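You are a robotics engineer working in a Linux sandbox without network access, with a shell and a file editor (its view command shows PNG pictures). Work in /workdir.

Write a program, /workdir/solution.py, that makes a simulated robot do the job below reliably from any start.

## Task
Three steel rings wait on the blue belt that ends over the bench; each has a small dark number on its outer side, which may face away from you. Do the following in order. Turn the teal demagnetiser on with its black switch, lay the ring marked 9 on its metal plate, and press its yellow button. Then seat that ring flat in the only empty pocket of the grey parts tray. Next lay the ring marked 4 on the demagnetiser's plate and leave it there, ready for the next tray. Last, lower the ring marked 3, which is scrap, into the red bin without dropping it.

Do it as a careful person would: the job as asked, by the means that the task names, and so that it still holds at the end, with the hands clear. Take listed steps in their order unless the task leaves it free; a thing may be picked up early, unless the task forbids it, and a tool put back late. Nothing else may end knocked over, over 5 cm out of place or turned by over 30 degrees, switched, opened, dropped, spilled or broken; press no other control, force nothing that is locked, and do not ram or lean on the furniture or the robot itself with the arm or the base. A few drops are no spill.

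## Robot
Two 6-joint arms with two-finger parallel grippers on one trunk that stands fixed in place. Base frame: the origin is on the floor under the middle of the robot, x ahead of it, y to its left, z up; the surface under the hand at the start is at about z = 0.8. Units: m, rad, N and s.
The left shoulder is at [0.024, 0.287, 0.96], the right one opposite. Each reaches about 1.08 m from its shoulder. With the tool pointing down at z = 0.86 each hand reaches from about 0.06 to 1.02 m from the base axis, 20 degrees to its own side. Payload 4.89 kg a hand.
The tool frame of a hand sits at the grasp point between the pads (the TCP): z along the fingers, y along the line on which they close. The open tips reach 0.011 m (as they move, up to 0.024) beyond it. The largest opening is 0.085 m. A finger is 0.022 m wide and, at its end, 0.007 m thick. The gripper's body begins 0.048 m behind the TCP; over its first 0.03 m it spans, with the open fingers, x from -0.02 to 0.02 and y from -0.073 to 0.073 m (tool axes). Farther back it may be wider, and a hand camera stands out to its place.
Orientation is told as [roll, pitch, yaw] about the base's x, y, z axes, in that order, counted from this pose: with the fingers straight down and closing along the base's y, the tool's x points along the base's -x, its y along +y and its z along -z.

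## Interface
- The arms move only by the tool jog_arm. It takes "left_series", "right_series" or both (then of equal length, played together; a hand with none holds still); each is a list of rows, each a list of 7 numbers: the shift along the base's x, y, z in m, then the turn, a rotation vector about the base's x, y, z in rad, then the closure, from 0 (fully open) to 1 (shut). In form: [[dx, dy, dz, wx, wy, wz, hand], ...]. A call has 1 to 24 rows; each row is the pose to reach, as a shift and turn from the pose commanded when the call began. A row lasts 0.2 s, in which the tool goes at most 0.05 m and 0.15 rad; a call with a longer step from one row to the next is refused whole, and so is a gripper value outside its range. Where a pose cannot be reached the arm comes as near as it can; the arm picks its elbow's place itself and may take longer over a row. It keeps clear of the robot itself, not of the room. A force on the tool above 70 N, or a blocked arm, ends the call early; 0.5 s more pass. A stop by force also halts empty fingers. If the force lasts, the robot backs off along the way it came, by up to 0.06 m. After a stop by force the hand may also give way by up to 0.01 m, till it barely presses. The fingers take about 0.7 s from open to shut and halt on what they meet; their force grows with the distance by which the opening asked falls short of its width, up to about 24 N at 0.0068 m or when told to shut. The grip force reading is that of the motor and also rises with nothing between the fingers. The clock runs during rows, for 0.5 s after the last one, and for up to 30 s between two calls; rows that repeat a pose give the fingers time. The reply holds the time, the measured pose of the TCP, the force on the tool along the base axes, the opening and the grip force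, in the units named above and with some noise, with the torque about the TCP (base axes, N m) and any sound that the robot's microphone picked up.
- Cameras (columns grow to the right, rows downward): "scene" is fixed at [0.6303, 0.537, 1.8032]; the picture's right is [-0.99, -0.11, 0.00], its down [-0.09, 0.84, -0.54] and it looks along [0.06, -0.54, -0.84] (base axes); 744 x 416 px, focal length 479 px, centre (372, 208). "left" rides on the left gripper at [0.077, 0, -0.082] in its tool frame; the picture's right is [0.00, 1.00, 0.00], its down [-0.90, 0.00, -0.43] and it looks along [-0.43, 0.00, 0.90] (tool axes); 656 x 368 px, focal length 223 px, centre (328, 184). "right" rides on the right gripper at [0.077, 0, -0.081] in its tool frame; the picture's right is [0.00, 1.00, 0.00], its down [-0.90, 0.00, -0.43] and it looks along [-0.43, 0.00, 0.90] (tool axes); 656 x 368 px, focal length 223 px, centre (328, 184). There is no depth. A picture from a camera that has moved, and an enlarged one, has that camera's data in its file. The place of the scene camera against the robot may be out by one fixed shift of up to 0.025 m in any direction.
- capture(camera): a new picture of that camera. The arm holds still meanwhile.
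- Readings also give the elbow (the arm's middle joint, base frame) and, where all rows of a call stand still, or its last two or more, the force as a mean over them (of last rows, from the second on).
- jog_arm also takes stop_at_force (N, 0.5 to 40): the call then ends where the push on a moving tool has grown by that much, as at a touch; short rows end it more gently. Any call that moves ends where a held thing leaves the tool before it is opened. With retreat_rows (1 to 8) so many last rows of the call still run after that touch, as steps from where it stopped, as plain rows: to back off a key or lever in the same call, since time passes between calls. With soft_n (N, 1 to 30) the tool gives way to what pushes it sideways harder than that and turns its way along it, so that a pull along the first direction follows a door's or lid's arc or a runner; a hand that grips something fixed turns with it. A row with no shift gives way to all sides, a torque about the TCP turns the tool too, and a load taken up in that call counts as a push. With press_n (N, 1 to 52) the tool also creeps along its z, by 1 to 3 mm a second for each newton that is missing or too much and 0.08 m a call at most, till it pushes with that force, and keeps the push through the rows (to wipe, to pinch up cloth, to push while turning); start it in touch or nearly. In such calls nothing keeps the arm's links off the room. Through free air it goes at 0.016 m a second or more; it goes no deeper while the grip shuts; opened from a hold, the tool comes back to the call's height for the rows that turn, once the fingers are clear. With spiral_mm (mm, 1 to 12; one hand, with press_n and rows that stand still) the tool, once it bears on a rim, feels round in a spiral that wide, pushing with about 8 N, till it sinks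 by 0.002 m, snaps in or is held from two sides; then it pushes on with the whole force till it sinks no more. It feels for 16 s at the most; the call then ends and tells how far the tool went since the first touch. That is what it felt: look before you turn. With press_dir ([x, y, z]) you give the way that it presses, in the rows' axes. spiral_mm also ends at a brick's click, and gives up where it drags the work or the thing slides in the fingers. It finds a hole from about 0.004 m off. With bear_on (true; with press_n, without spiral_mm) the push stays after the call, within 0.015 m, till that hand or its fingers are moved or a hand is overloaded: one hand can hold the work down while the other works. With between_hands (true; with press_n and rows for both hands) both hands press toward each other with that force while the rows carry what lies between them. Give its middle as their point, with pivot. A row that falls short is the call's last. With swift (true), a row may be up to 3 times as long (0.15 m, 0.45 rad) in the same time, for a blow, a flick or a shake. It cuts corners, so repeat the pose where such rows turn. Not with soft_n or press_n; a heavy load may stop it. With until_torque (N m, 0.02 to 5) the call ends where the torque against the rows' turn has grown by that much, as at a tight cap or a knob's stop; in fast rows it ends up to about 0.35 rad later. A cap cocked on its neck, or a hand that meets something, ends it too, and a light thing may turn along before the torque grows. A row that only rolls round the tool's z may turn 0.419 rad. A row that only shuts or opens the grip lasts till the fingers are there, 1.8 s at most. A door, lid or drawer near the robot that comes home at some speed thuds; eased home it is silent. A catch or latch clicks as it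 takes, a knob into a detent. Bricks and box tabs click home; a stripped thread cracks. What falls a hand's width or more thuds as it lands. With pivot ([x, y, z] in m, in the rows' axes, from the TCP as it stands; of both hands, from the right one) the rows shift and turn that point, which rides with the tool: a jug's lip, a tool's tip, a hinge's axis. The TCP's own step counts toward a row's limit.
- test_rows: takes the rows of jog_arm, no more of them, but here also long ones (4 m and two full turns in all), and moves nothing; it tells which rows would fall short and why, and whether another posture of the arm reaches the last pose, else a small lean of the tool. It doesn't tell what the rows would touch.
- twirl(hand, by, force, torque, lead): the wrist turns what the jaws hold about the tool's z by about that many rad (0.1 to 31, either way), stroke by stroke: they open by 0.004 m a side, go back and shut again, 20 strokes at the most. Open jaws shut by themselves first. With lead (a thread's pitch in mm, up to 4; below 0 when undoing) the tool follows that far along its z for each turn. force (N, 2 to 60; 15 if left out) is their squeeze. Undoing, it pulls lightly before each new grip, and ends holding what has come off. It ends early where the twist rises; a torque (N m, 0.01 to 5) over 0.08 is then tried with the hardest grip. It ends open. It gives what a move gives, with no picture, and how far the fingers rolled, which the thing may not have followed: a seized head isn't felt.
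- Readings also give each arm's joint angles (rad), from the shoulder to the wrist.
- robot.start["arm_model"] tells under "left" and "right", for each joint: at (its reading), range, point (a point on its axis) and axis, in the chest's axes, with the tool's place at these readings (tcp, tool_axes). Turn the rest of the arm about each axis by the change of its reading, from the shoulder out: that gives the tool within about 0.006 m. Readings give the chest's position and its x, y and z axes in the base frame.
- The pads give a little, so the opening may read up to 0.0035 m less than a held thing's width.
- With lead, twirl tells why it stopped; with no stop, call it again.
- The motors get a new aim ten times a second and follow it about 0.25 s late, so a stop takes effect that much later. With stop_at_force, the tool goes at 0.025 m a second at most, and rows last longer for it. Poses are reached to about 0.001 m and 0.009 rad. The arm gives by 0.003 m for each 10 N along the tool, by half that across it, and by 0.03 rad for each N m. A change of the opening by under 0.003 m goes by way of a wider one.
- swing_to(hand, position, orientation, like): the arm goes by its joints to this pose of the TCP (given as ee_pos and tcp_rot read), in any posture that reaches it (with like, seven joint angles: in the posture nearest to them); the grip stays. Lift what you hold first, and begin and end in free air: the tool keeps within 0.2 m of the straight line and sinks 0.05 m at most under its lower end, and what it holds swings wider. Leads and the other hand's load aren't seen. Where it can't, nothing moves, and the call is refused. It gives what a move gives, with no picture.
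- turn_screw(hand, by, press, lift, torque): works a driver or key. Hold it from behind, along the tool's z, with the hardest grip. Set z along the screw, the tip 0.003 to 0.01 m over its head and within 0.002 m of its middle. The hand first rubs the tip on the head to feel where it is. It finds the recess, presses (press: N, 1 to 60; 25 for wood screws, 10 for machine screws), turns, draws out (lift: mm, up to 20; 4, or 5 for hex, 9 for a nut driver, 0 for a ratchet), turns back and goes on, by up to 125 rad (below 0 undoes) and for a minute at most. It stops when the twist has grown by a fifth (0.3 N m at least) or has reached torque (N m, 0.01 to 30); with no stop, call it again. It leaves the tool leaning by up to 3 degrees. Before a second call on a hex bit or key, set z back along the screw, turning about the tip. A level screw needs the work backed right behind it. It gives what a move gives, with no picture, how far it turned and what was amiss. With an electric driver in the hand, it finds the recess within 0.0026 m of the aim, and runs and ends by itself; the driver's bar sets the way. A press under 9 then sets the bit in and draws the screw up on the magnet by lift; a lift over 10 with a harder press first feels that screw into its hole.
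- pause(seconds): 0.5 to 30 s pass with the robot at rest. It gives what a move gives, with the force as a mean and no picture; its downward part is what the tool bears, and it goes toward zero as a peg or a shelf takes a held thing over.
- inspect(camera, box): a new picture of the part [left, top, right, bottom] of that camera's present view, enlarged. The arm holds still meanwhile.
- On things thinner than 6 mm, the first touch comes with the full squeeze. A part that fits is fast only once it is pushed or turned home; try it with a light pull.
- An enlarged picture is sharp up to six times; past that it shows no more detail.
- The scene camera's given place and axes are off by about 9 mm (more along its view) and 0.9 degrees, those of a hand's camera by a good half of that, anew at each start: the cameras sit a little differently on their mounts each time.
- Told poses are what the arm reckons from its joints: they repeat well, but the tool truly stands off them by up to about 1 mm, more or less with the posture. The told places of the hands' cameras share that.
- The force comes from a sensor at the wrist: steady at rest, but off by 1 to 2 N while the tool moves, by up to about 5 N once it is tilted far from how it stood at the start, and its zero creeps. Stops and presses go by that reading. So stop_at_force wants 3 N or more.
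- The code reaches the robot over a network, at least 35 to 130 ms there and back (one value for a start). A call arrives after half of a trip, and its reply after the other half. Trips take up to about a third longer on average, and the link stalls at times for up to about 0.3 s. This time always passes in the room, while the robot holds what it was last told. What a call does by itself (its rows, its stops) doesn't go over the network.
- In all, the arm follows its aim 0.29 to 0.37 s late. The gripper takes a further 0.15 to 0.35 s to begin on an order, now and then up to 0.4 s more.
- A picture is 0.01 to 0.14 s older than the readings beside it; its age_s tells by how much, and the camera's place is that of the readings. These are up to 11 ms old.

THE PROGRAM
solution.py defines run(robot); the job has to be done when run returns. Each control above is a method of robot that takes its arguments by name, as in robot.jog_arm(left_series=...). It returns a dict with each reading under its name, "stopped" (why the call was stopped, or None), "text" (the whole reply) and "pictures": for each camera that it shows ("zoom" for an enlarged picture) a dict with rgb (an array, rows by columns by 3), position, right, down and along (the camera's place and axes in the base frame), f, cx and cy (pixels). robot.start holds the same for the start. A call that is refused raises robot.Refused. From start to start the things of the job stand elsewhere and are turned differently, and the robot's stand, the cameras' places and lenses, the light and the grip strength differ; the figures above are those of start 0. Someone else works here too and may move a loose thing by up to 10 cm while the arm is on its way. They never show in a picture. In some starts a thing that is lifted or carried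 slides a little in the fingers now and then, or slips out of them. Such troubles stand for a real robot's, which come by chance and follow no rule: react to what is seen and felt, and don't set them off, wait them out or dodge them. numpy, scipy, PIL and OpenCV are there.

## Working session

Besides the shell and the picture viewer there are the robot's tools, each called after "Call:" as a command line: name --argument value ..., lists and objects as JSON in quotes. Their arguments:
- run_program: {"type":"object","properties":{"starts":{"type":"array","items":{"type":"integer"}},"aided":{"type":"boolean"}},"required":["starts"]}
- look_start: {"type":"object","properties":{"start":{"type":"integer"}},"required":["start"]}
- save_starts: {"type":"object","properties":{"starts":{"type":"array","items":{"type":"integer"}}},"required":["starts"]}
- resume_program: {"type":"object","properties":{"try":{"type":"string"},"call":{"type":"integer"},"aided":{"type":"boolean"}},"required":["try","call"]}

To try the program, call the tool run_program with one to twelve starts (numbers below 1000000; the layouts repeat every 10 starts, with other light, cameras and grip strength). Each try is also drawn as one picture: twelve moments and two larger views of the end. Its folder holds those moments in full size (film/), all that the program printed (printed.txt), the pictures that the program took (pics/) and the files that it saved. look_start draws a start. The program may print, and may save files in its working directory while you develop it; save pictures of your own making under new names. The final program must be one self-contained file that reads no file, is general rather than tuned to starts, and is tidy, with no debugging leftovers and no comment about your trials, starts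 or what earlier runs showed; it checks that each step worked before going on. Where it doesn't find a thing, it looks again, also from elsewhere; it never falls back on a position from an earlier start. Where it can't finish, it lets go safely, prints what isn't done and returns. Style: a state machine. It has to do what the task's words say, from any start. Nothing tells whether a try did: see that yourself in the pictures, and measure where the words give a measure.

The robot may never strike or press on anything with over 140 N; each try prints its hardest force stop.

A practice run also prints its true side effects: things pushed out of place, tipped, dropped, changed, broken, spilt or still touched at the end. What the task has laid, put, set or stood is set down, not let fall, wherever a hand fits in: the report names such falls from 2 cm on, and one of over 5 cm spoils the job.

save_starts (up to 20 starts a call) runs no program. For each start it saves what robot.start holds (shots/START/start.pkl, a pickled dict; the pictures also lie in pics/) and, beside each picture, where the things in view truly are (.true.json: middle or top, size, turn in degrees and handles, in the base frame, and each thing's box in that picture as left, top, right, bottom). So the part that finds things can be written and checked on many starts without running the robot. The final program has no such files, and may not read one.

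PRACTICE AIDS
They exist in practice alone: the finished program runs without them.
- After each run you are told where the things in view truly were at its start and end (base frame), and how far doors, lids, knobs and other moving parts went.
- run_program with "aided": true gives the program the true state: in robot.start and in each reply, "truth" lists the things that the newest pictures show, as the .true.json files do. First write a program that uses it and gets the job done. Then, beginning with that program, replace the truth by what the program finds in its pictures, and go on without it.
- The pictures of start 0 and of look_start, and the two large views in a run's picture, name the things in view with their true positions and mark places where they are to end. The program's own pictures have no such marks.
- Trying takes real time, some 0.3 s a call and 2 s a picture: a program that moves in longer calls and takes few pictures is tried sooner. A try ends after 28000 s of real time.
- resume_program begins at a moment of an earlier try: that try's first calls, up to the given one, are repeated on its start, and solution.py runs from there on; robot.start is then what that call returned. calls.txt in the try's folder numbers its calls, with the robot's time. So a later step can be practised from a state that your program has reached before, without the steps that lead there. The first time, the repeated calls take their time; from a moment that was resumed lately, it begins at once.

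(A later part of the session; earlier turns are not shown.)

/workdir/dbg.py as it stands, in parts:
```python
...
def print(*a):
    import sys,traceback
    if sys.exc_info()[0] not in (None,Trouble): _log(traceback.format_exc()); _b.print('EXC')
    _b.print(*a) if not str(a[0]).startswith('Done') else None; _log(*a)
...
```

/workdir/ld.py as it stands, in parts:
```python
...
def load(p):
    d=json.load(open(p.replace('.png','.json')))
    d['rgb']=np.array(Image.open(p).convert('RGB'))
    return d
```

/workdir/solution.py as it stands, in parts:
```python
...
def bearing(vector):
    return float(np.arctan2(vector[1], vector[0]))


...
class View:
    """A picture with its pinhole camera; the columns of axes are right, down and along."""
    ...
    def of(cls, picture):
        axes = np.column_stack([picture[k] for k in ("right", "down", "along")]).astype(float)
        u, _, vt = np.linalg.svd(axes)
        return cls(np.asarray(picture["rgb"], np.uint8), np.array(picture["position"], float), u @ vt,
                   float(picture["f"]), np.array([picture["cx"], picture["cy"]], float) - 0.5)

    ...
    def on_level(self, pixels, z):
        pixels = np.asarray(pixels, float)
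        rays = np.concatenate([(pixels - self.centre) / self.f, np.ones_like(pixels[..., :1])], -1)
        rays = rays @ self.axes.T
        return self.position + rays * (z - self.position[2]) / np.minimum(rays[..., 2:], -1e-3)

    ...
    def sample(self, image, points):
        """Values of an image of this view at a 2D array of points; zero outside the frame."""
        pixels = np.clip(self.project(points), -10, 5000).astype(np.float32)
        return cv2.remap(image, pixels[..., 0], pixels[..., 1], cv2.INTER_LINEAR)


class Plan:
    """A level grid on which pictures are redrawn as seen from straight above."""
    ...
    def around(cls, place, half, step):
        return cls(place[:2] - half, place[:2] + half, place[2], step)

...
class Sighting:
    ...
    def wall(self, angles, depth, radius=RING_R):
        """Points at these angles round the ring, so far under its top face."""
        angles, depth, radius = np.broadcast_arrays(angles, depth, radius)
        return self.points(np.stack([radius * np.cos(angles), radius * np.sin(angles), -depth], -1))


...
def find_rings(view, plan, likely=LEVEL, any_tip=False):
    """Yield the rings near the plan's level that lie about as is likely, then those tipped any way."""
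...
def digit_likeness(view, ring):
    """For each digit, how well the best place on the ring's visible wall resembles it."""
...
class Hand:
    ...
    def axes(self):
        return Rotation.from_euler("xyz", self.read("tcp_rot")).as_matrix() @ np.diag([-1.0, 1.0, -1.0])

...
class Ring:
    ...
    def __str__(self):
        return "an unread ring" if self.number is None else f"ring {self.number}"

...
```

```bash
cd /workdir && cat ld.py | head -30; cat > digits_check.py <<'E'
import sys, glob, os, numpy as np, cv2
from multiprocessing import Pool
import solution as S
from ld import load
def one(d):
    best={}
    for p in sorted(glob.glob(d+'/pics/*_zoom.png')):
        v=load(p)
        v=v if isinstance(v,S.View) else S.View.of(v)
        c=v.on_level(v.size/2.0,0.906)
        if c[1]>-0.12 or c[0]<0.45: continue
        for r in S.find_rings(v,S.Plan.around(c,0.08,0.0007)):
            if abs(r.top[2]-0.906)>0.012: continue
            sc=S.digit_likeness(v,r); k=max(sc,key=sc.get)
            key=next((q for q in best if abs(q-r.top[0])<0.04),r.top[0])
            if key not in best or sc[k]>best[key][0]:
                st=S.bearing(r.axes.T@(v.position-r.top))
                pts=r.wall(st+np.linspace(-1.45,1.45,232)[None,:],np.arange(0,0.026,0.0005)[:,None])
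                best[key]=(sc[k],k,v.sample(v.rgb,pts))
    row=np.full((70,4*240+90,3),255,np.uint8)
    cv2.putText(row,d.split('start')[1],(2,45),0,0.55,(0,0,0),1)
    items=sorted(best.items(),key=lambda t:-t[1][0])[:4]
    for i,(x,(s,k,im)) in enumerate(sorted(items,key=lambda t:t[0])):
        row[16:68,90+240*i:322+240*i]=cv2.normalize(im,None,0,255,cv2.NORM_MINMAX)
        cv2.putText(row,f'x={x:.2f} read {k} ({s:.2f})' if s>0.76 else f'x={x:.2f} unread',(92+240*i,13),0,0.45,(200,0,0),1)
    return row
if __name__=='__main__':
    ds=sorted(glob.glob(f'runs/{sys.argv[1]}_start*'))
    with Pool(4) as P: rows=P.map(one,ds)
    cv2.imwrite('v/digits.png',np.vstack(rows)[...,::-1])
E
OMP_NUM_THREADS=1 python3 digits_check.py 020
```

```text
import json, numpy as np
from PIL import Image
import solution as S
def load(p):
    d=json.load(open(p.replace('.png','.json')))
    d['rgb']=np.array(Image.open(p).convert('RGB'))
    return d
```

View /workdir/v/digits.png

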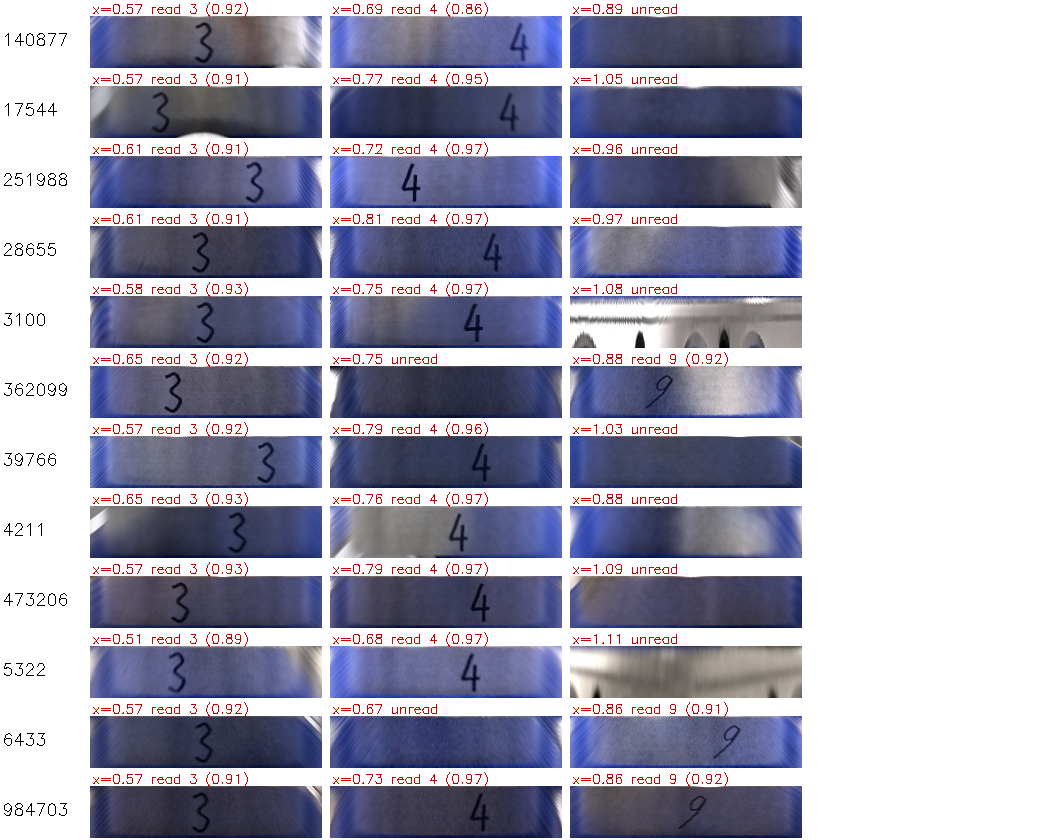

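```bash
cd /workdir && cat > track.py <<'E'
import sys, glob, numpy as np
import solution as S
from ld import load
d=sys.argv[1]
for p in sorted(glob.glob(d+'/pics/*_zoom.png')+glob.glob(d+'/pics/*_right.png')):
    v=S.View.of(load(p))
    rs=[r for r in S.find_rings(v,S.Plan((0.45,-0.42),(1.2,-0.17),0.906,0.0007)) if abs(r.top[2]-0.906)<0.02]
    if rs: print(p.split('/')[-1],'cam',np.round(v.position,2),[(round(r.top[0],3),round(r.top[1],3),int(np.degrees(r.yaw))) for r in rs].__str__().replace('np.float64',''))
E
OMP_NUM_THREADS=1 python3 track.py runs/020_start6433
```

```text
000_right.png cam [ 0.42 -0.26  1.3 ] [((0.569), (-0.283), 100)]
048_right.png cam [ 0.42 -0.42  1.24] [((0.57), (-0.285), 100)]
050_right.png cam [ 0.8  -0.26  1.16] [((0.571), (-0.287), 100), ((0.862), (-0.3), -126), ((0.731), (-0.296), 30)]
053_zoom.png cam [ 0.5  -0.32  1.14] [((0.57), (-0.284), 100)]
055_zoom.png cam [ 0.5  -0.31  1.05] [((0.57), (-0.285), 100)]
058_zoom.png cam [ 0.54 -0.22  1.05] [((0.57), (-0.286), 100)]
060_zoom.png cam [ 0.64 -0.25  1.06] [((0.569), (-0.287), 100)]
063_zoom.png cam [ 0.59 -0.27  1.08] [((0.567), (-0.288), 100)]
066_right.png cam [ 0.8  -0.27  1.16] [((0.572), (-0.287), 100), ((0.863), (-0.3), -126), ((0.731), (-0.296), 30)]
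072_zoom.png cam [ 0.66 -0.41  1.06] [((0.569), (-0.285), 100)]
075_right.png cam [ 0.64 -0.3   1.19] [((0.859), (-0.297), -127), ((0.673), (-0.308), 30)]
076_zoom.png cam [ 0.64 -0.3   1.19] [((0.673), (-0.308), 30)]
077_zoom.png cam [ 0.64 -0.3   1.19] [((0.673), (-0.308), 30)]
080_zoom.png cam [ 0.74 -0.2   1.06] [((0.673), (-0.309), 30)]
081_zoom.png cam [ 0.74 -0.2   1.06] [((0.862), (-0.299), -126)]
085_zoom.png cam [ 0.86 -0.26  1.06] [((0.862), (-0.301), -127)]
088_zoom.png cam [ 0.86 -0.26  1.03] [((0.861), (-0.301), -126)]
092_zoom.png cam [ 0.86 -0.26  1.  ] [((0.861), (-0.301), -126)]
164_zoom.png cam [ 0.68 -0.26  1.06] [((0.672), (-0.311), 30)]
167_zoom.png cam [ 0.67 -0.27  1.03] [((0.672), (-0.311), 30)]
171_zoom.png cam [ 0.67 -0.27  1.  ] [((0.671), (-0.311), 30)]
174_zoom.png cam [ 0.67 -0.27  1.08] [((0.57), (-0.288), 100)]
191_zoom.png cam [ 0.52 -0.27  1.06] [((0.571), (-0.286), 100)]
194_zoom.png cam [ 0.52 -0.27  1.03] [((0.571), (-0.286), 100)]
197_zoom.png cam [ 0.52 -0.27  1.  ] [((0.571), (-0.286), 100)]
```

View /workdir/runs/020_start6433/film.png

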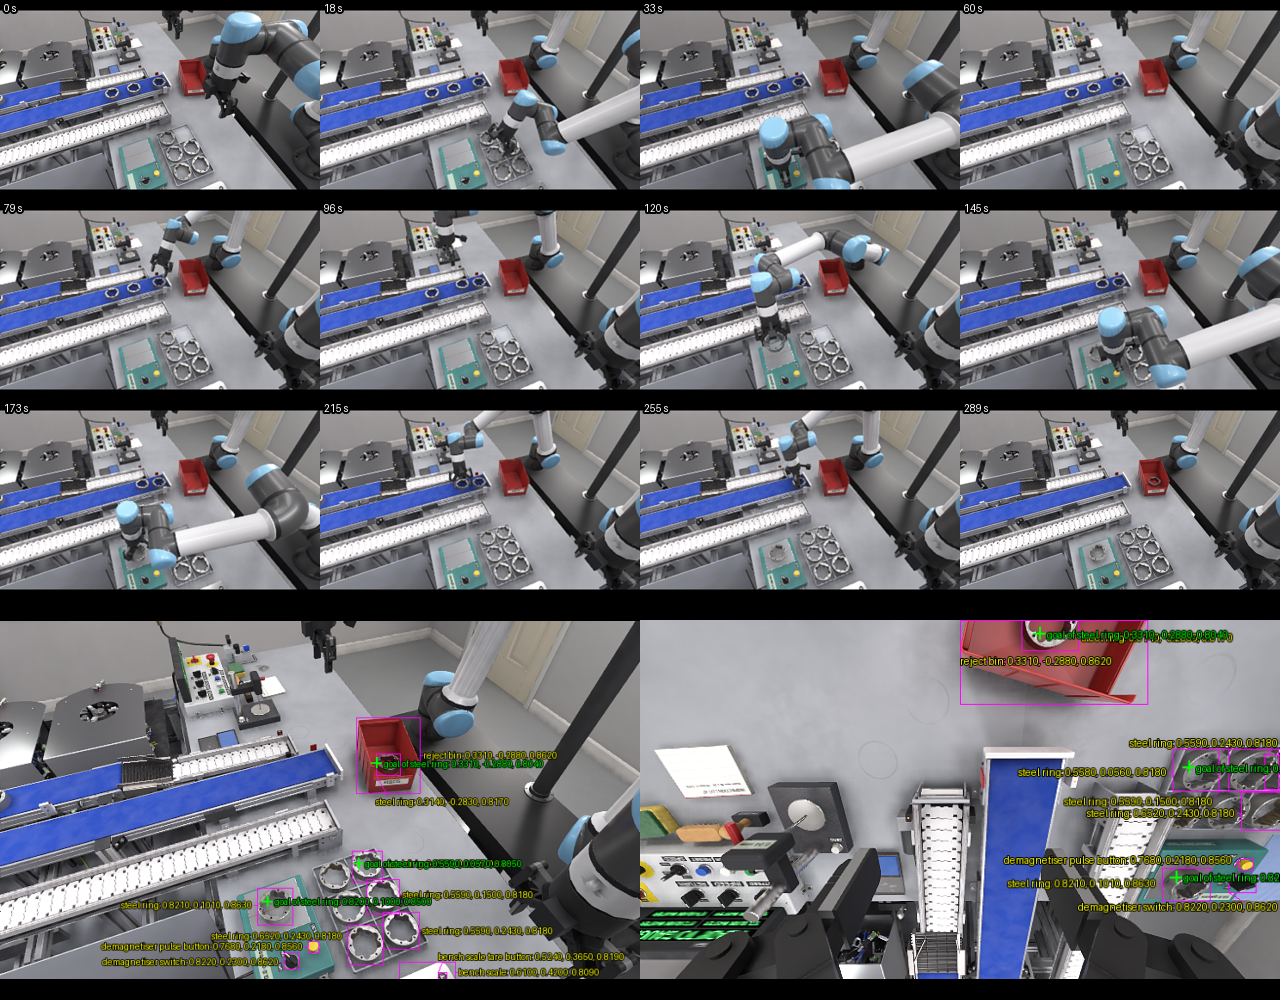

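Call:
run_program --starts '[720010,631121,542232,453343,364454,275565,186676,897787,908898,819909]'

```text
start 720010: the program ran to its end; ended at 315 s after 190 calls; force stops 0; side effects: none; picture: runs/021_start720010/film.png
truly, at the start (base frame, m): demagnetiser switch middle [0.822, 0.33, 0.862], turned to 0.0 degrees (shut 0.0, open 60.0); steel ring middle [1.081, -0.205, 0.893], turned 83.0 degrees; demagnetiser plate top [0.82, 0.2, 0.85], turned -90.0 degrees; demagnetiser pulse button middle [0.768, 0.318, 0.856], slid to -0.0 (shut 0.0, open 0.004); third tray pocket top [0.559, 0.157, 0.805], turned -90.0 degrees; steel ring middle [0.745, -0.216, 0.893], turned 111.0 degrees; steel ring middle [0.581, -0.218, 0.893], turned 106.0 degrees; reject bin top [0.323, -0.296, 0.804], turned -154.0 degrees; steel ring middle [0.559, 0.343, 0.818], turned -90.0 degrees; steel ring middle [0.559, 0.25, 0.818], turned -90.0 degrees; steel ring middle [0.652, 0.343, 0.818], turned -39.0 degrees; steel ring middle [0.652, 0.25, 0.818], turned -22.0 degrees; parts tray middle [0.605, 0.25, 0.809], turned -90.0 degrees; bench scale tare button middle [0.524, 0.465, 0.819], slid to -0.0 (shut 0.0, open 0.002); steel ring middle [0.652, 0.157, 0.818], turned -90.0 degrees; bench scale middle [0.61, 0.52, 0.809], turned -90.0 degrees
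truly, at the end (base frame, m): demagnetiser switch middle [0.822, 0.33, 0.862], turned to 60.0 degrees (shut 0.0, open 60.0); steel ring middle [0.56, 0.157, 0.818], turned 132.0 degrees; demagnetiser plate top [0.82, 0.2, 0.85], turned -90.0 degrees; demagnetiser pulse button middle [0.768, 0.318, 0.856], slid to -0.0 (shut 0.0, open 0.004); third tray pocket top [0.559, 0.157, 0.805], turned -90.0 degrees; steel ring middle [0.822, 0.2, 0.863], turned 111.0 degrees; steel ring middle [0.307, -0.304, 0.817], turned 108.0 degrees; reject bin top [0.323, -0.296, 0.804], turned -154.0 degrees; bench scale tare button middle [0.524, 0.465, 0.819], slid to -0.0 (shut 0.0, open 0.002); steel ring middle [0.559, 0.343, 0.818], turned -90.0 degrees; bench scale middle [0.61, 0.52, 0.809], turned -90.0 degrees; steel ring middle [0.652, 0.343, 0.818], turned -39.0 degrees; reject bin middle [0.323, -0.296, 0.862], turned -154.0 degrees; height gauge lever middle [0.648, -0.693, 0.938], turned to -0.0 degrees (shut 0.0, open 60.0); steel ring middle [0.559, 0.25, 0.818], turned -90.0 degrees; parts tray middle [0.605, 0.25, 0.809], turned -90.0 degrees
truly, parts that move: demagnetiser switch turns from 0 (shut) to 60 (open) degrees: 0 at the start, 0 to 60 on the way, 60 at the end; demagnetiser pulse button slides from 0 (shut) to 4 (open) mm: -0 at the start, -0 to 3.5 on the way, -0 at the end; bench scale tare button slides from 0 (shut) to 2 (open) mm: -0 at the start, -0 to -0 on the way, -0 at the end; height gauge lever turns from 0 (shut) to 60 (open) degrees: -0 at the start, -0 to -0 on the way, -0 at the end; ramp roller turns from 0 (shut) to 360 (open) degrees: 0 at the start, 0 to 0 on the way, 0 at the end; ramp roller turns from 0 (shut) to 360 (open) degrees: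 0 at the start, 0 to 0 on the way, 0 at the end; ramp roller turns from 0 (shut) to 360 (open) degrees: 0 at the start, 0 to 0 on the way, 0 at the end; ramp roller turns from 0 (shut) to 360 (open) degrees: 0 at the start, 0 to 0 on the way, 0 at the end
Done: switch the demagnetiser on.
Done: lay ring 9 on the plate.
Done: press the yellow button.
Done: seat ring 9 in the tray.
Done: lay ring 4 on the plate.
Done: lower ring 3 into the bin.
The job is done.

start 631121: the program ran to its end; ended at 295 s after 193 calls; force stops 0; side effects: none; picture: runs/021_start631121/film.png
truly, at the start (base frame, m): demagnetiser switch middle [0.822, 0.23, 0.862], turned to 0.0 degrees (shut 0.0, open 60.0); steel ring middle [0.872, -0.29, 0.893], turned -146.0 degrees; demagnetiser plate top [0.82, 0.1, 0.85], turned -90.0 degrees; demagnetiser pulse button middle [0.768, 0.218, 0.856], slid to -0.0 (shut 0.0, open 0.004); third tray pocket top [0.559, 0.057, 0.805], turned -90.0 degrees; steel ring middle [0.752, -0.339, 0.893], turned 88.0 degrees; steel ring middle [0.649, -0.325, 0.893], turned -169.0 degrees; reject bin top [0.333, -0.416, 0.804], turned -158.0 degrees; steel ring middle [0.559, 0.15, 0.818], turned -90.0 degrees; reject bin middle [0.333, -0.416, 0.862], turned -158.0 degrees; steel ring middle [0.559, 0.243, 0.818], turned -90.0 degrees; parts tray middle [0.605, 0.15, 0.809], turned -90.0 degrees; steel ring middle [0.652, 0.15, 0.818], turned -22.0 degrees; steel ring middle [0.652, 0.057, 0.818], turned -90.0 degrees
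truly, at the end (base frame, m): demagnetiser switch middle [0.822, 0.23, 0.862], turned to 60.0 degrees (shut 0.0, open 60.0); steel ring middle [0.559, 0.057, 0.818], turned -146.0 degrees; demagnetiser plate top [0.82, 0.1, 0.85], turned -90.0 degrees; demagnetiser pulse button middle [0.768, 0.218, 0.856], slid to -0.0 (shut 0.0, open 0.004); third tray pocket top [0.559, 0.057, 0.805], turned -90.0 degrees; steel ring middle [0.82, 0.1, 0.863], turned 88.0 degrees; steel ring middle [0.316, -0.423, 0.817], turned -166.0 degrees; reject bin top [0.333, -0.416, 0.804], turned -158.0 degrees; bench scale tare button middle [0.524, 0.365, 0.819], slid to -0.0 (shut 0.0, open 0.002); reject bin middle [0.333, -0.416, 0.862], turned -158.0 degrees; bench scale middle [0.61, 0.42, 0.809], turned -90.0 degrees; steel ring middle [0.559, 0.243, 0.818], turned -90.0 degrees; steel ring middle [0.652, 0.243, 0.818], turned -39.0 degrees; steel ring middle [0.559, 0.15, 0.818], turned -90.0 degrees
truly, parts that move: demagnetiser switch turns from 0 (shut) to 60 (open) degrees: 0 at the start, 0 to 60 on the way, 60 at the end; demagnetiser pulse button slides from 0 (shut) to 4 (open) mm: -0 at the start, -0 to 3.4 on the way, -0 at the end; bench scale tare button slides from 0 (shut) to 2 (open) mm: -0 at the start, -0 to -0 on the way, -0 at the end; ramp roller turns from 0 (shut) to 360 (open) degrees: 0 at the start, 0 to 0 on the way, 0 at the end; ramp roller turns from 0 (shut) to 360 (open) degrees: 0 at the start, 0 to 0 on the way, 0 at the end; ramp roller turns from 0 (shut) to 360 (open) degrees: 0 at the start, 0 to 0 on the way, 0 at the end; ramp roller turns from 0 (shut) to 360 (open) degrees: 0 at the start, 0 to 0 on the way, 0 at the end; ramp roller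 turns from 0 (shut) to 360 (open) degrees: 0 at the start, 0 to 0 on the way, 0 at the end
Done: switch the demagnetiser on.
Done: lay ring 9 on the plate.
Done: press the yellow button.
Done: seat ring 9 in the tray.
Done: lay ring 4 on the plate.
Done: lower ring 3 into the bin.
The job is done.

start 542232: the program ran to its end; ended at 314 s after 290 calls; force stops 0; side effects: cleaner tipped; cleaner on the floor; cleaner was pushed out of place; cleaner was dropped, not set down; picture: runs/021_start542232/film.png
truly, at the start (base frame, m): demagnetiser switch middle [0.772, 0.28, 0.862], turned to 0.0 degrees (shut 0.0, open 60.0); steel ring middle [1.107, -0.283, 0.893], turned 177.0 degrees; demagnetiser plate top [0.77, 0.15, 0.85], turned -90.0 degrees; demagnetiser pulse button middle [0.718, 0.268, 0.856], slid to -0.0 (shut 0.0, open 0.004); third tray pocket top [0.509, 0.107, 0.805], turned -90.0 degrees; steel ring middle [0.679, -0.269, 0.893], turned -86.0 degrees; steel ring middle [0.504, -0.257, 0.893], turned -167.0 degrees; reject bin top [0.314, -0.358, 0.804], turned 170.0 degrees; steel ring middle [0.509, 0.2, 0.818], turned -90.0 degrees; steel ring middle [0.509, 0.293, 0.818], turned -90.0 degrees; steel ring middle [0.602, 0.2, 0.818], turned -22.0 degrees; parts tray middle [0.555, 0.2, 0.809], turned -90.0 degrees; steel ring middle [0.602, 0.293, 0.818], turned -39.0 degrees; steel ring middle [0.602, 0.107, 0.818], turned -90.0 degrees; reject bin middle [0.314, -0.358, 0.862], turned 170.0 degrees; bench scale tare button middle [0.474, 0.415, 0.819], slid to -0.0 (shut 0.0, open 0.002)
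truly, at the end (base frame, m): demagnetiser switch middle [0.772, 0.28, 0.862], turned to 0.0 degrees (shut 0.0, open 60.0); steel ring middle [1.107, -0.283, 0.893], turned 177.0 degrees; demagnetiser plate top [0.77, 0.15, 0.85], turned -90.0 degrees; demagnetiser pulse button middle [0.718, 0.268, 0.856], slid to -0.0 (shut 0.0, open 0.004); third tray pocket top [0.509, 0.107, 0.805], turned -90.0 degrees; steel ring middle [0.679, -0.269, 0.893], turned -86.0 degrees; steel ring middle [0.504, -0.257, 0.893], turned -167.0 degrees; reject bin top [0.314, -0.358, 0.804], turned 170.0 degrees; bench scale middle [0.56, 0.47, 0.809], turned -90.0 degrees; steel ring middle [0.509, 0.293, 0.818], turned -90.0 degrees; reject bin middle [0.314, -0.358, 0.862], turned 170.0 degrees; steel ring middle [0.602, 0.293, 0.818], turned -39.0 degrees; height gauge lever middle [0.598, -0.743, 0.938], turned to -0.0 degrees (shut 0.0, open 60.0); steel ring middle [0.509, 0.2, 0.818], turned -90.0 degrees; steel ring middle [0.602, 0.2, 0.818], turned -22.0 degrees; parts tray middle [0.555, 0.2, 0.809], turned -90.0 degrees
truly, parts that move: demagnetiser switch turns from 0 (shut) to 60 (open) degrees: 0 at the start, 0 to 0 on the way, 0 at the end; demagnetiser pulse button slides from 0 (shut) to 4 (open) mm: -0 at the start, -0 to -0 on the way, -0 at the end; bench scale tare button slides from 0 (shut) to 2 (open) mm: -0 at the start, -0 to -0 on the way, -0 at the end; height gauge lever turns from 0 (shut) to 60 (open) degrees: -0 at the start, -0 to -0 on the way, -0 at the end; spray bottle trigger turns from 0 (shut) to 20 (open) degrees: -0 at the start, -0 to -0 on the way, -0 at the end; gauge platen slides from 0 (shut) to 55 (open) mm: -0 at the start,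 -0 to -0 on the way, -0 at the end; height gauge zero button slides from 0 (shut) to 4 (open) mm: -0 at the start, -0 to -0 on the way, -0 at the end
find_equipment: no tray with one empty pocket was found
find_equipment: no tray with one empty pocket was found
find_equipment: no tray with one empty pocket was found
find_equipment: no tray with one empty pocket was found
find_equipment: no tray with one empty pocket was found
find_equipment: no tray with one empty pocket was found
find_equipment: no tray with one empty pocket was found
find_equipment: no tray with one empty pocket was found
Not done: switch the demagnetiser on; lay ring 9 on the plate; press the yellow button; seat ring 9 in the tray; lay ring 4 on the plate; lower ring 3 into the bin

start 453343: the program ran to its end; ended at 290 s after 181 calls; force stops 0; side effects: none; picture: runs/021_start453343/film.png
truly, at the start (base frame, m): demagnetiser switch middle [0.822, 0.23, 0.862], turned to 0.0 degrees (shut 0.0, open 60.0); steel ring middle [0.862, -0.298, 0.893], turned -127.0 degrees; demagnetiser plate top [0.82, 0.1, 0.85], turned -90.0 degrees; demagnetiser pulse button middle [0.768, 0.218, 0.856], slid to -0.0 (shut 0.0, open 0.004); third tray pocket top [0.559, 0.057, 0.805], turned -90.0 degrees; steel ring middle [0.73, -0.294, 0.893], turned 31.0 degrees; steel ring middle [0.57, -0.285, 0.893], turned 101.0 degrees; reject bin top [0.331, -0.288, 0.804], turned 165.0 degrees; reject bin middle [0.331, -0.288, 0.862], turned 165.0 degrees; steel ring middle [0.559, 0.243, 0.818], turned -90.0 degrees; steel ring middle [0.559, 0.15, 0.818], turned -90.0 degrees; bench scale tare button middle [0.524, 0.365, 0.819], slid to -0.0 (shut 0.0, open 0.002); steel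 ring middle [0.652, 0.243, 0.818], turned -39.0 degrees; steel ring middle [0.652, 0.15, 0.818], turned -22.0 degrees; parts tray middle [0.605, 0.15, 0.809], turned -90.0 degrees
truly, at the end (base frame, m): demagnetiser switch middle [0.822, 0.23, 0.862], turned to 60.0 degrees (shut 0.0, open 60.0); steel ring middle [0.559, 0.056, 0.818], turned -126.0 degrees; demagnetiser plate top [0.82, 0.1, 0.85], turned -90.0 degrees; demagnetiser pulse button middle [0.768, 0.218, 0.856], slid to -0.0 (shut 0.0, open 0.004); third tray pocket top [0.559, 0.057, 0.805], turned -90.0 degrees; steel ring middle [0.822, 0.101, 0.863], turned 31.0 degrees; steel ring middle [0.315, -0.283, 0.817], turned 106.0 degrees; reject bin top [0.331, -0.288, 0.804], turned 165.0 degrees; bench scale tare button middle [0.524, 0.365, 0.819], slid to -0.0 (shut 0.0, open 0.002); bench scale middle [0.61, 0.42, 0.809], turned -90.0 degrees; reject bin middle [0.331, -0.288, 0.862], turned 165.0 degrees; steel ring middle [0.559, 0.243, 0.818], turned -90.0 degrees; steel ring middle [0.652, 0.243, 0.818], turned -39.0 degrees; steel ring middle [0.559, 0.15, 0.818], turned -90.0 degrees
truly, parts that move: demagnetiser switch turns from 0 (shut) to 60 (open) degrees: 0 at the start, 0 to 60 on the way, 60 at the end; demagnetiser pulse button slides from 0 (shut) to 4 (open) mm: -0 at the start, -0 to 3.5 on the way, -0 at the end; bench scale tare button slides from 0 (shut) to 2 (open) mm: -0 at the start, -0 to -0 on the way, -0 at the end; ramp roller turns from 0 (shut) to 360 (open) degrees: 0 at the start, 0 to 0 on the way, 0 at the end; ramp roller turns from 0 (shut) to 360 (open) degrees: 0 at the start, 0 to 0 on the way, 0 at the end; ramp roller turns from 0 (shut) to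 360 (open) degrees: 0 at the start, 0 to 0 on the way, 0 at the end; ramp roller turns from 0 (shut) to 360 (open) degrees: 0 at the start, 0 to 0 on the way, 0 at the end; ramp roller turns from 0 (shut) to 360 (open) degrees: 0 at the start, 0 to 0 on the way, 0 at the end
Done: switch the demagnetiser on.
Done: lay ring 9 on the plate.
Done: press the yellow button.
Done: seat ring 9 in the tray.
Done: lay ring 4 on the plate.
Done: lower ring 3 into the bin.
The job is done.

start 364454: the program ran to its end; ended at 470 s after 282 calls; force stops 0; side effects: none; picture: runs/021_start364454/film.png
truly, at the start (base frame, m): demagnetiser switch middle [0.822, 0.23, 0.862], turned to 0.0 degrees (shut 0.0, open 60.0); steel ring middle [1.05, -0.312, 0.893], turned 53.0 degrees; demagnetiser plate top [0.82, 0.1, 0.85], turned -90.0 degrees; demagnetiser pulse button middle [0.768, 0.218, 0.856], slid to -0.0 (shut 0.0, open 0.004); third tray pocket top [0.559, 0.057, 0.805], turned -90.0 degrees; steel ring middle [0.78, -0.314, 0.893], turned -98.0 degrees; steel ring middle [0.561, -0.291, 0.893], turned -56.0 degrees; reject bin middle [0.336, -0.42, 0.862], turned -134.0 degrees; steel ring middle [0.559, 0.15, 0.818], turned -90.0 degrees; steel ring middle [0.559, 0.243, 0.818], turned -90.0 degrees; parts tray middle [0.605, 0.15, 0.809], turned -90.0 degrees; steel ring middle [0.652, 0.15, 0.818], turned -22.0 degrees
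truly, at the end (base frame, m): demagnetiser switch middle [0.822, 0.23, 0.862], turned to 60.0 degrees (shut 0.0, open 60.0); steel ring middle [0.558, 0.057, 0.818], turned 103.0 degrees; demagnetiser plate top [0.82, 0.1, 0.85], turned -90.0 degrees; demagnetiser pulse button middle [0.768, 0.218, 0.856], slid to -0.0 (shut 0.0, open 0.004); third tray pocket top [0.559, 0.057, 0.805], turned -90.0 degrees; steel ring middle [0.819, 0.099, 0.863], turned -97.0 degrees; steel ring middle [0.321, -0.433, 0.817], turned -158.0 degrees; reject bin top [0.336, -0.42, 0.804], turned -134.0 degrees; bench scale tare button middle [0.524, 0.365, 0.819], slid to -0.0 (shut 0.0, open 0.002); reject bin middle [0.336, -0.42, 0.862], turned -134.0 degrees; bench scale middle [0.61, 0.42, 0.809], turned -90.0 degrees; steel ring middle [0.559, 0.243, 0.818], turned -90.0 degrees; steel ring middle [0.652, 0.243, 0.818], turned -39.0 degrees; steel ring middle [0.559, 0.15, 0.818], turned -90.0 degrees
truly, parts that move: demagnetiser switch turns from 0 (shut) to 60 (open) degrees: 0 at the start, 0 to 60 on the way, 60 at the end; demagnetiser pulse button slides from 0 (shut) to 4 (open) mm: -0 at the start, -0 to 3.6 on the way, -0 at the end; bench scale tare button slides from 0 (shut) to 2 (open) mm: -0 at the start, -0 to -0 on the way, -0 at the end; ramp roller turns from 0 (shut) to 360 (open) degrees: 0 at the start, 0 to 0 on the way, 0 at the end; ramp roller turns from 0 (shut) to 360 (open) degrees: 0 at the start, 0 to 0 on the way, 0 at the end; ramp roller turns from 0 (shut) to 360 (open) degrees: 0 at the start, 0 to 0 on the way, 0 at the end; ramp roller turns from 0 (shut) to 360 (open) degrees: 0 at the start, 0 to 0 on the way, 0 at the end; ramp roller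 turns from 0 (shut) to 360 (open) degrees: 0 at the start, 0 to 0 on the way, 0 at the end
Done: switch the demagnetiser on.
lay_first_ring: the ring no longer sits well in the fingers
set_down: the ring no longer sits well in the fingers
lay_first_ring: the ring no longer sits well in the fingers
set_down: the ring no longer sits well in the fingers
lay_first_ring: ring 9 is not where it was
Done: lay ring 9 on the plate.
Done: press the yellow button.
Done: seat ring 9 in the tray.
Done: lay ring 4 on the plate.
Done: lower ring 3 into the bin.
The job is done.

start 275565: the program ran to its end; ended at 318 s after 199 calls; force stops 0; side effects: none; picture: runs/021_start275565/film.png
truly, at the start (base frame, m): demagnetiser switch middle [0.872, 0.23, 0.862], turned to 0.0 degrees (shut 0.0, open 60.0); steel ring middle [0.973, -0.292, 0.893], turned 124.0 degrees; demagnetiser plate top [0.87, 0.1, 0.85], turned -90.0 degrees; demagnetiser pulse button middle [0.818, 0.218, 0.856], slid to -0.0 (shut 0.0, open 0.004); third tray pocket top [0.609, 0.057, 0.805], turned -90.0 degrees; steel ring middle [0.81, -0.289, 0.893], turned 99.0 degrees; steel ring middle [0.617, -0.308, 0.893], turned 31.0 degrees; reject bin top [0.378, -0.469, 0.804], turned 46.0 degrees; steel ring middle [0.609, 0.15, 0.818], turned -90.0 degrees; steel ring middle [0.609, 0.243, 0.818], turned -90.0 degrees; parts tray middle [0.655, 0.15, 0.809], turned -90.0 degrees; steel ring middle [0.702, 0.15, 0.818], turned -22.0 degrees; bench scale tare button middle [0.574, 0.365, 0.819], slid to -0.0 (shut 0.0, open 0.002); steel ring middle [0.702, 0.243, 0.818], turned -39.0 degrees; steel ring middle [0.702, 0.057, 0.818], turned -90.0 degrees; reject bin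 middle [0.378, -0.469, 0.862], turned 46.0 degrees
truly, at the end (base frame, m): demagnetiser switch middle [0.872, 0.23, 0.862], turned to 60.0 degrees (shut 0.0, open 60.0); steel ring middle [0.608, 0.058, 0.818], turned 126.0 degrees; demagnetiser plate top [0.87, 0.1, 0.85], turned -90.0 degrees; demagnetiser pulse button middle [0.818, 0.218, 0.856], slid to -0.0 (shut 0.0, open 0.004); third tray pocket top [0.609, 0.057, 0.805], turned -90.0 degrees; steel ring middle [0.87, 0.098, 0.863], turned 99.0 degrees; steel ring middle [0.365, -0.483, 0.817], turned 38.0 degrees; reject bin top [0.378, -0.469, 0.804], turned 46.0 degrees; reject bin middle [0.378, -0.469, 0.862], turned 46.0 degrees; bench scale tare button middle [0.574, 0.365, 0.819], slid to -0.0 (shut 0.0, open 0.002); bench scale middle [0.66, 0.42, 0.809], turned -90.0 degrees; steel ring middle [0.609, 0.243, 0.818], turned -90.0 degrees; steel ring middle [0.702, 0.243, 0.818], turned -39.0 degrees; steel ring middle [0.609, 0.15, 0.818], turned -90.0 degrees
truly, parts that move: demagnetiser switch turns from 0 (shut) to 60 (open) degrees: 0 at the start, 0 to 60 on the way, 60 at the end; demagnetiser pulse button slides from 0 (shut) to 4 (open) mm: -0 at the start, -0 to 3.3 on the way, -0 at the end; bench scale tare button slides from 0 (shut) to 2 (open) mm: -0 at the start, -0 to -0 on the way, -0 at the end; ramp roller turns from 0 (shut) to 360 (open) degrees: 0 at the start, 0 to 0 on the way, 0 at the end; ramp roller turns from 0 (shut) to 360 (open) degrees: 0 at the start, 0 to 0 on the way, 0 at the end; ramp roller turns from 0 (shut) to 360 (open) degrees: 0 at the start, 0 to 0 on the way, 0 at the end; ramp roller turns from 0 (shut) to 360 (open) degrees: 0 at the start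, 0 to 0 on the way, 0 at the end; ramp roller turns from 0 (shut) to 360 (open) degrees: 0 at the start, 0 to 0 on the way, 0 at the end
Done: switch the demagnetiser on.
Done: lay ring 9 on the plate.
Done: press the yellow button.
seat_first_ring: ring 9 is not where it was
Done: seat ring 9 in the tray.
Done: lay ring 4 on the plate.
Done: lower ring 3 into the bin.
The job is done.

start 186676: the program ran to its end; ended at 346 s after 220 calls; force stops 0; side effects: none; picture: runs/021_start186676/film.png
truly, at the start (base frame, m): demagnetiser switch middle [0.822, 0.28, 0.862], turned to 0.0 degrees (shut 0.0, open 60.0); steel ring middle [1.032, -0.273, 0.893], turned -2.0 degrees; demagnetiser plate top [0.82, 0.15, 0.85], turned -90.0 degrees; demagnetiser pulse button middle [0.768, 0.268, 0.856], slid to -0.0 (shut 0.0, open 0.004); third tray pocket top [0.559, 0.107, 0.805], turned -90.0 degrees; steel ring middle [0.793, -0.256, 0.893], turned 120.0 degrees; steel ring middle [0.576, -0.253, 0.893], turned 77.0 degrees; reject bin top [0.331, -0.436, 0.804], turned 82.0 degrees; steel ring middle [0.559, 0.293, 0.818], turned -90.0 degrees; steel ring middle [0.559, 0.2, 0.818], turned -90.0 degrees; steel ring middle [0.652, 0.293, 0.818], turned -39.0 degrees; steel ring middle [0.652, 0.2, 0.818], turned -22.0 degrees; parts tray middle [0.605, 0.2, 0.809], turned -90.0 degrees; bench scale tare button middle [0.524, 0.415, 0.819], slid to -0.0 (shut 0.0, open 0.002); steel ring middle [0.652, 0.107, 0.818], turned -90.0 degrees; reject bin middle [0.331, -0.436, 0.862], turned 82.0 degrees
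truly, at the end (base frame, m): demagnetiser switch middle [0.822, 0.28, 0.862], turned to 60.0 degrees (shut 0.0, open 60.0); steel ring middle [0.559, 0.108, 0.818], turned -2.0 degrees; demagnetiser plate top [0.82, 0.15, 0.85], turned -90.0 degrees; demagnetiser pulse button middle [0.768, 0.268, 0.856], slid to -0.0 (shut 0.0, open 0.004); third tray pocket top [0.559, 0.107, 0.805], turned -90.0 degrees; steel ring middle [0.821, 0.151, 0.863], turned 120.0 degrees; steel ring middle [0.328, -0.454, 0.817], turned 95.0 degrees; reject bin top [0.331, -0.436, 0.804], turned 82.0 degrees; reject bin middle [0.331, -0.436, 0.862], turned 82.0 degrees; bench scale middle [0.61, 0.47, 0.809], turned -90.0 degrees; steel ring middle [0.559, 0.293, 0.818], turned -90.0 degrees; steel ring middle [0.652, 0.293, 0.818], turned -39.0 degrees; steel ring middle [0.559, 0.2, 0.818], turned -90.0 degrees; height gauge lever middle [0.648, -0.743, 0.938], turned to -0.0 degrees (shut 0.0, open 60.0); parts tray middle [0.605, 0.2, 0.809], turned -90.0 degrees; steel ring middle [0.652, 0.2, 0.818], turned -22.0 degrees
truly, parts that move: demagnetiser switch turns from 0 (shut) to 60 (open) degrees: 0 at the start, 0 to 60 on the way, 60 at the end; demagnetiser pulse button slides from 0 (shut) to 4 (open) mm: -0 at the start, -0 to 3.5 on the way, -0 at the end; bench scale tare button slides from 0 (shut) to 2 (open) mm: -0 at the start, -0 to -0 on the way, -0 at the end; spray bottle trigger turns from 0 (shut) to 20 (open) degrees: -0 at the start, -0 to -0 on the way, -0 at the end; height gauge lever turns from 0 (shut) to 60 (open) degrees: -0 at the start, -0 to -0 on the way, -0 at the end; ramp roller turns from 0 (shut) to 360 (open) degrees: 0 at the start,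 0 to 0 on the way, 0 at the end; ramp roller turns from 0 (shut) to 360 (open) degrees: 0 at the start, 0 to 0 on the way, 0 at the end; ramp roller turns from 0 (shut) to 360 (open) degrees: 0 at the start, 0 to 0 on the way, 0 at the end
Done: switch the demagnetiser on.
lay_first_ring: ring 9 is not where it was
Done: lay ring 9 on the plate.
Done: press the yellow button.
Done: seat ring 9 in the tray.
Done: lay ring 4 on the plate.
Done: lower ring 3 into the bin.
The job is done.

start 897787: the program ran to its end; ended at 332 s after 200 calls; force stops 0; side effects: none; picture: runs/021_start897787/film.png
truly, at the start (base frame, m): demagnetiser switch middle [0.822, 0.23, 0.862], turned to 0.0 degrees (shut 0.0, open 60.0); steel ring middle [0.896, -0.308, 0.893], turned -161.0 degrees; demagnetiser plate top [0.82, 0.1, 0.85], turned -90.0 degrees; demagnetiser pulse button middle [0.768, 0.218, 0.856], slid to -0.0 (shut 0.0, open 0.004); third tray pocket top [0.559, 0.057, 0.805], turned -90.0 degrees; steel ring middle [0.693, -0.319, 0.893], turned 118.0 degrees; steel ring middle [0.569, -0.331, 0.893], turned 5.0 degrees; reject bin top [0.329, -0.126, 0.804], turned 65.0 degrees; steel ring middle [0.559, 0.243, 0.818], turned -90.0 degrees; steel ring middle [0.559, 0.15, 0.818], turned -90.0 degrees; reject bin middle [0.329, -0.126, 0.862], turned 65.0 degrees; steel ring middle [0.652, 0.243, 0.818], turned -39.0 degrees; steel ring middle [0.652, 0.15, 0.818], turned -22.0 degrees; parts tray middle [0.605, 0.15, 0.809], turned -90.0 degrees; bench scale tare button middle [0.524, 0.365, 0.819], slid to -0.0 (shut 0.0, open 0.002); steel ring middle [0.652, 0.057, 0.818], turned -90.0 degrees
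truly, at the end (base frame, m): demagnetiser switch middle [0.822, 0.23, 0.862], turned to 60.0 degrees (shut 0.0, open 60.0); steel ring middle [0.56, 0.056, 0.818], turned -159.0 degrees; demagnetiser plate top [0.82, 0.1, 0.85], turned -90.0 degrees; demagnetiser pulse button middle [0.768, 0.218, 0.856], slid to -0.0 (shut 0.0, open 0.004); third tray pocket top [0.559, 0.057, 0.805], turned -90.0 degrees; steel ring middle [0.819, 0.1, 0.863], turned 118.0 degrees; steel ring middle [0.321, -0.144, 0.817], turned 24.0 degrees; reject bin top [0.329, -0.126, 0.804], turned 65.0 degrees; bench scale tare button middle [0.524, 0.365, 0.819], slid to -0.0 (shut 0.0, open 0.002); bench scale middle [0.61, 0.42, 0.809], turned -90.0 degrees; steel ring middle [0.559, 0.243, 0.818], turned -90.0 degrees; steel ring middle [0.652, 0.243, 0.818], turned -39.0 degrees; steel ring middle [0.559, 0.15, 0.818], turned -90.0 degrees
truly, parts that move: demagnetiser switch turns from 0 (shut) to 60 (open) degrees: 0 at the start, 0 to 60 on the way, 60 at the end; demagnetiser pulse button slides from 0 (shut) to 4 (open) mm: -0 at the start, -0 to 3.5 on the way, -0 at the end; bench scale tare button slides from 0 (shut) to 2 (open) mm: -0 at the start, -0 to -0 on the way, -0 at the end; ramp roller turns from 0 (shut) to 360 (open) degrees: 0 at the start, 0 to 0 on the way, 0 at the end; ramp roller turns from 0 (shut) to 360 (open) degrees: 0 at the start, 0 to 0 on the way, 0 at the end; ramp roller turns from 0 (shut) to 360 (open) degrees: 0 at the start, 0 to 0 on the way, 0 at the end; ramp roller turns from 0 (shut) to 360 (open) degrees: 0 at the start, 0 to 0 on the way, 0 at the end; ramp roller turns from 0 (shut) to 360 (open) degrees: 0 at the start, 0 to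 0 on the way, 0 at the end
Done: switch the demagnetiser on.
lay_first_ring: ring 9 is not where it was
Done: lay ring 9 on the plate.
Done: press the yellow button.
Done: seat ring 9 in the tray.
Done: lay ring 4 on the plate.
Done: lower ring 3 into the bin.
The job is done.

start 908898: the program ran to its end; ended at 307 s after 194 calls; force stops 0; side effects: none; picture: runs/021_start908898/film.png
truly, at the start (base frame, m): demagnetiser switch middle [0.822, 0.23, 0.862], turned to 0.0 degrees (shut 0.0, open 60.0); steel ring middle [0.957, -0.334, 0.893], turned -5.0 degrees; demagnetiser plate top [0.82, 0.1, 0.85], turned -90.0 degrees; demagnetiser pulse button middle [0.768, 0.218, 0.856], slid to -0.0 (shut 0.0, open 0.004); third tray pocket top [0.559, 0.057, 0.805], turned -90.0 degrees; steel ring middle [0.723, -0.3, 0.893], turned 9.0 degrees; steel ring middle [0.607, -0.31, 0.893], turned -20.0 degrees; reject bin top [0.35, -0.224, 0.804], turned -52.0 degrees; steel ring middle [0.559, 0.243, 0.818], turned -90.0 degrees; steel ring middle [0.559, 0.15, 0.818], turned -90.0 degrees; steel ring middle [0.652, 0.243, 0.818], turned -39.0 degrees; steel ring middle [0.652, 0.15, 0.818], turned -22.0 degrees; parts tray middle [0.605, 0.15, 0.809], turned -90.0 degrees; bench scale tare button middle [0.524, 0.365, 0.819], slid to -0.0 (shut 0.0, open 0.002); reject bin middle [0.35, -0.224, 0.862], turned -52.0 degrees; steel ring middle [0.652, 0.057, 0.818], turned -90.0 degrees
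truly, at the end (base frame, m): demagnetiser switch middle [0.822, 0.23, 0.862], turned to 60.0 degrees (shut 0.0, open 60.0); steel ring middle [0.559, 0.057, 0.818], turned -5.0 degrees; demagnetiser plate top [0.82, 0.1, 0.85], turned -90.0 degrees; demagnetiser pulse button middle [0.768, 0.218, 0.856], slid to -0.0 (shut 0.0, open 0.004); third tray pocket top [0.559, 0.057, 0.805], turned -90.0 degrees; steel ring middle [0.819, 0.1, 0.863], turned 9.0 degrees; steel ring middle [0.338, -0.21, 0.817], turned -23.0 degrees; reject bin top [0.35, -0.224, 0.804], turned -52.0 degrees; bench scale middle [0.61, 0.42, 0.809], turned -90.0 degrees; steel ring middle [0.559, 0.243, 0.818], turned -90.0 degrees; reject bin middle [0.35, -0.224, 0.862], turned -52.0 degrees; steel ring middle [0.652, 0.243, 0.818], turned -39.0 degrees; steel ring middle [0.559, 0.15, 0.818], turned -90.0 degrees; spray bottle trigger middle [0.883, 0.595, 1.025], turned to -0.0 degrees (shut 0.0, open 20.0)
truly, parts that move: demagnetiser switch turns from 0 (shut) to 60 (open) degrees: 0 at the start, 0 to 60 on the way, 60 at the end; demagnetiser pulse button slides from 0 (shut) to 4 (open) mm: -0 at the start, -0 to 3.4 on the way, -0 at the end; bench scale tare button slides from 0 (shut) to 2 (open) mm: -0 at the start, -0 to -0 on the way, -0 at the end; spray bottle trigger turns from 0 (shut) to 20 (open) degrees: -0 at the start, -0 to -0 on the way, -0 at the end; ramp roller turns from 0 (shut) to 360 (open) degrees: 0 at the start, 0 to 0 on the way, 0 at the end; ramp roller turns from 0 (shut) to 360 (open) degrees: 0 at the start, 0 to 0 on the way, 0 at the end; ramp roller turns from 0 (shut) to 360 (open) degrees: 0 at the start, 0 to 0 on the way, 0 at the end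; ramp roller turns from 0 (shut) to 360 (open) degrees: 0 at the start, 0 to 0 on the way, 0 at the end
Done: switch the demagnetiser on.
Done: lay ring 9 on the plate.
Done: press the yellow button.
Done: seat ring 9 in the tray.
Done: lay ring 4 on the plate.
Done: lower ring 3 into the bin.
The job is done.

start 819909: the program ran to its end; ended at 315 s after 204 calls; force stops 0; side effects: none; picture: runs/021_start819909/film.png
truly, at the start (base frame, m): demagnetiser switch middle [0.872, 0.28, 0.862], turned to 0.0 degrees (shut 0.0, open 60.0); steel ring middle [0.882, -0.241, 0.893], turned 104.0 degrees; demagnetiser plate top [0.87, 0.15, 0.85], turned -90.0 degrees; demagnetiser pulse button middle [0.818, 0.268, 0.856], slid to -0.0 (shut 0.0, open 0.004); third tray pocket top [0.609, 0.107, 0.805], turned -90.0 degrees; steel ring middle [0.745, -0.26, 0.893], turned -65.0 degrees; steel ring middle [0.657, -0.26, 0.893], turned -20.0 degrees; reject bin top [0.438, -0.181, 0.804], turned -19.0 degrees; steel ring middle [0.609, 0.293, 0.818], turned -90.0 degrees; steel ring middle [0.609, 0.2, 0.818], turned -90.0 degrees; reject bin middle [0.438, -0.181, 0.862], turned -19.0 degrees; bench scale tare button middle [0.574, 0.415, 0.819], slid to -0.0 (shut 0.0, open 0.002); parts tray middle [0.655, 0.2, 0.809], turned -90.0 degrees; steel ring middle [0.702, 0.293, 0.818], turned -39.0 degrees; steel ring middle [0.702, 0.2, 0.818], turned -22.0 degrees; steel ring middle [0.702, 0.107, 0.818], turned -90.0 degrees
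truly, at the end (base frame, m): demagnetiser switch middle [0.872, 0.28, 0.862], turned to 60.0 degrees (shut 0.0, open 60.0); steel ring middle [0.609, 0.107, 0.818], turned 104.0 degrees; demagnetiser plate top [0.87, 0.15, 0.85], turned -90.0 degrees; demagnetiser pulse button middle [0.818, 0.268, 0.856], slid to -0.0 (shut 0.0, open 0.004); third tray pocket top [0.609, 0.107, 0.805], turned -90.0 degrees; steel ring middle [0.87, 0.15, 0.863], turned -65.0 degrees; steel ring middle [0.422, -0.177, 0.817], turned -19.0 degrees; reject bin top [0.438, -0.181, 0.804], turned -19.0 degrees; steel ring middle [0.609, 0.293, 0.818], turned -90.0 degrees; bench scale middle [0.66, 0.47, 0.809], turned -90.0 degrees; reject bin middle [0.438, -0.181, 0.862], turned -19.0 degrees; steel ring middle [0.702, 0.293, 0.818], turned -39.0 degrees; steel ring middle [0.609, 0.2, 0.818], turned -90.0 degrees; height gauge lever middle [0.698, -0.743, 0.938], turned to -0.0 degrees (shut 0.0, open 60.0); parts tray middle [0.655, 0.2, 0.809], turned -90.0 degrees
truly, parts that move: demagnetiser switch turns from 0 (shut) to 60 (open) degrees: 0 at the start, 0 to 60 on the way, 60 at the end; demagnetiser pulse button slides from 0 (shut) to 4 (open) mm: -0 at the start, -0 to 3.4 on the way, -0 at the end; bench scale tare button slides from 0 (shut) to 2 (open) mm: -0 at the start, -0 to -0 on the way, -0 at the end; height gauge lever turns from 0 (shut) to 60 (open) degrees: -0 at the start, -0 to -0 on the way, -0 at the end; ramp roller turns from 0 (shut) to 360 (open) degrees: 0 at the start, 0 to 0 on the way, 0 at the end; ramp roller turns from 0 (shut) to 360 (open) degrees: 0 at the start, 0 to 0 on the way, 0 at the end; ramp roller turns from 0 (shut) to 360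 (open) degrees: 0 at the start, 0 to 0 on the way, 0 at the end; ramp roller turns from 0 (shut) to 360 (open) degrees: 0 at the start, 0 to 0 on the way, 0 at the end
Done: switch the demagnetiser on.
Done: lay ring 9 on the plate.
Done: press the yellow button.
Done: seat ring 9 in the tray.
Done: lay ring 4 on the plate.
Done: lower ring 3 into the bin.
The job is done.
```

```bash
cd /workdir && cp -r src src_021 && cp solution.py solution_021.py && ls runs/021_start542232/pics | grep png | head -50 | tr '\n' ' '; echo; head -30 runs/021_start542232/calls.txt | tr '\n' ';'
```

```text
000_left.png 000_right.png 000_scene.png 003_left.png 004_zoom.png 007_left.png 008_zoom.png 010_left.png 011_zoom.png 014_left.png 015_zoom.png 017_left.png 018_zoom.png 021_left.png 022_zoom.png 024_left.png 025_zoom.png 028_left.png 029_zoom.png 031_left.png 032_zoom.png 035_left.png 036_zoom.png 038_left.png 039_zoom.png 042_left.png 043_zoom.png 045_left.png 046_zoom.png 049_left.png 050_zoom.png 052_left.png 053_zoom.png 056_left.png 057_zoom.png 059_left.png 060_zoom.png 063_left.png 064_zoom.png 066_left.png 067_zoom.png 070_left.png 071_zoom.png 073_left.png 074_zoom.png 077_left.png 078_zoom.png 080_left.png 081_zoom.png 084_left.png 
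1 2.1 s jog_arm;2 4.3 s jog_arm;3 4.4 s capture;4 4.5 s inspect;5 8.5 s jog_arm;6 8.7 s capture;7 8.8 s inspect;8 12.7 s jog_arm;9 12.8 s capture;10 13.0 s inspect;11 15.9 s jog_arm;12 16.0 s capture;13 16.2 s inspect;14 18.7 s jog_arm;15 18.8 s capture;16 19.0 s inspect;17 22.0 s jog_arm;18 22.1 s capture;19 22.2 s inspect;20 24.6 s jog_arm;21 24.7 s capture;22 24.9 s inspect;23 28.8 s jog_arm;24 28.9 s capture;25 29.1 s inspect;26 33.0 s jog_arm;27 33.3 s capture;28 33.4 s inspect;29 36.3 s jog_arm;30 36.4 s capture;
```

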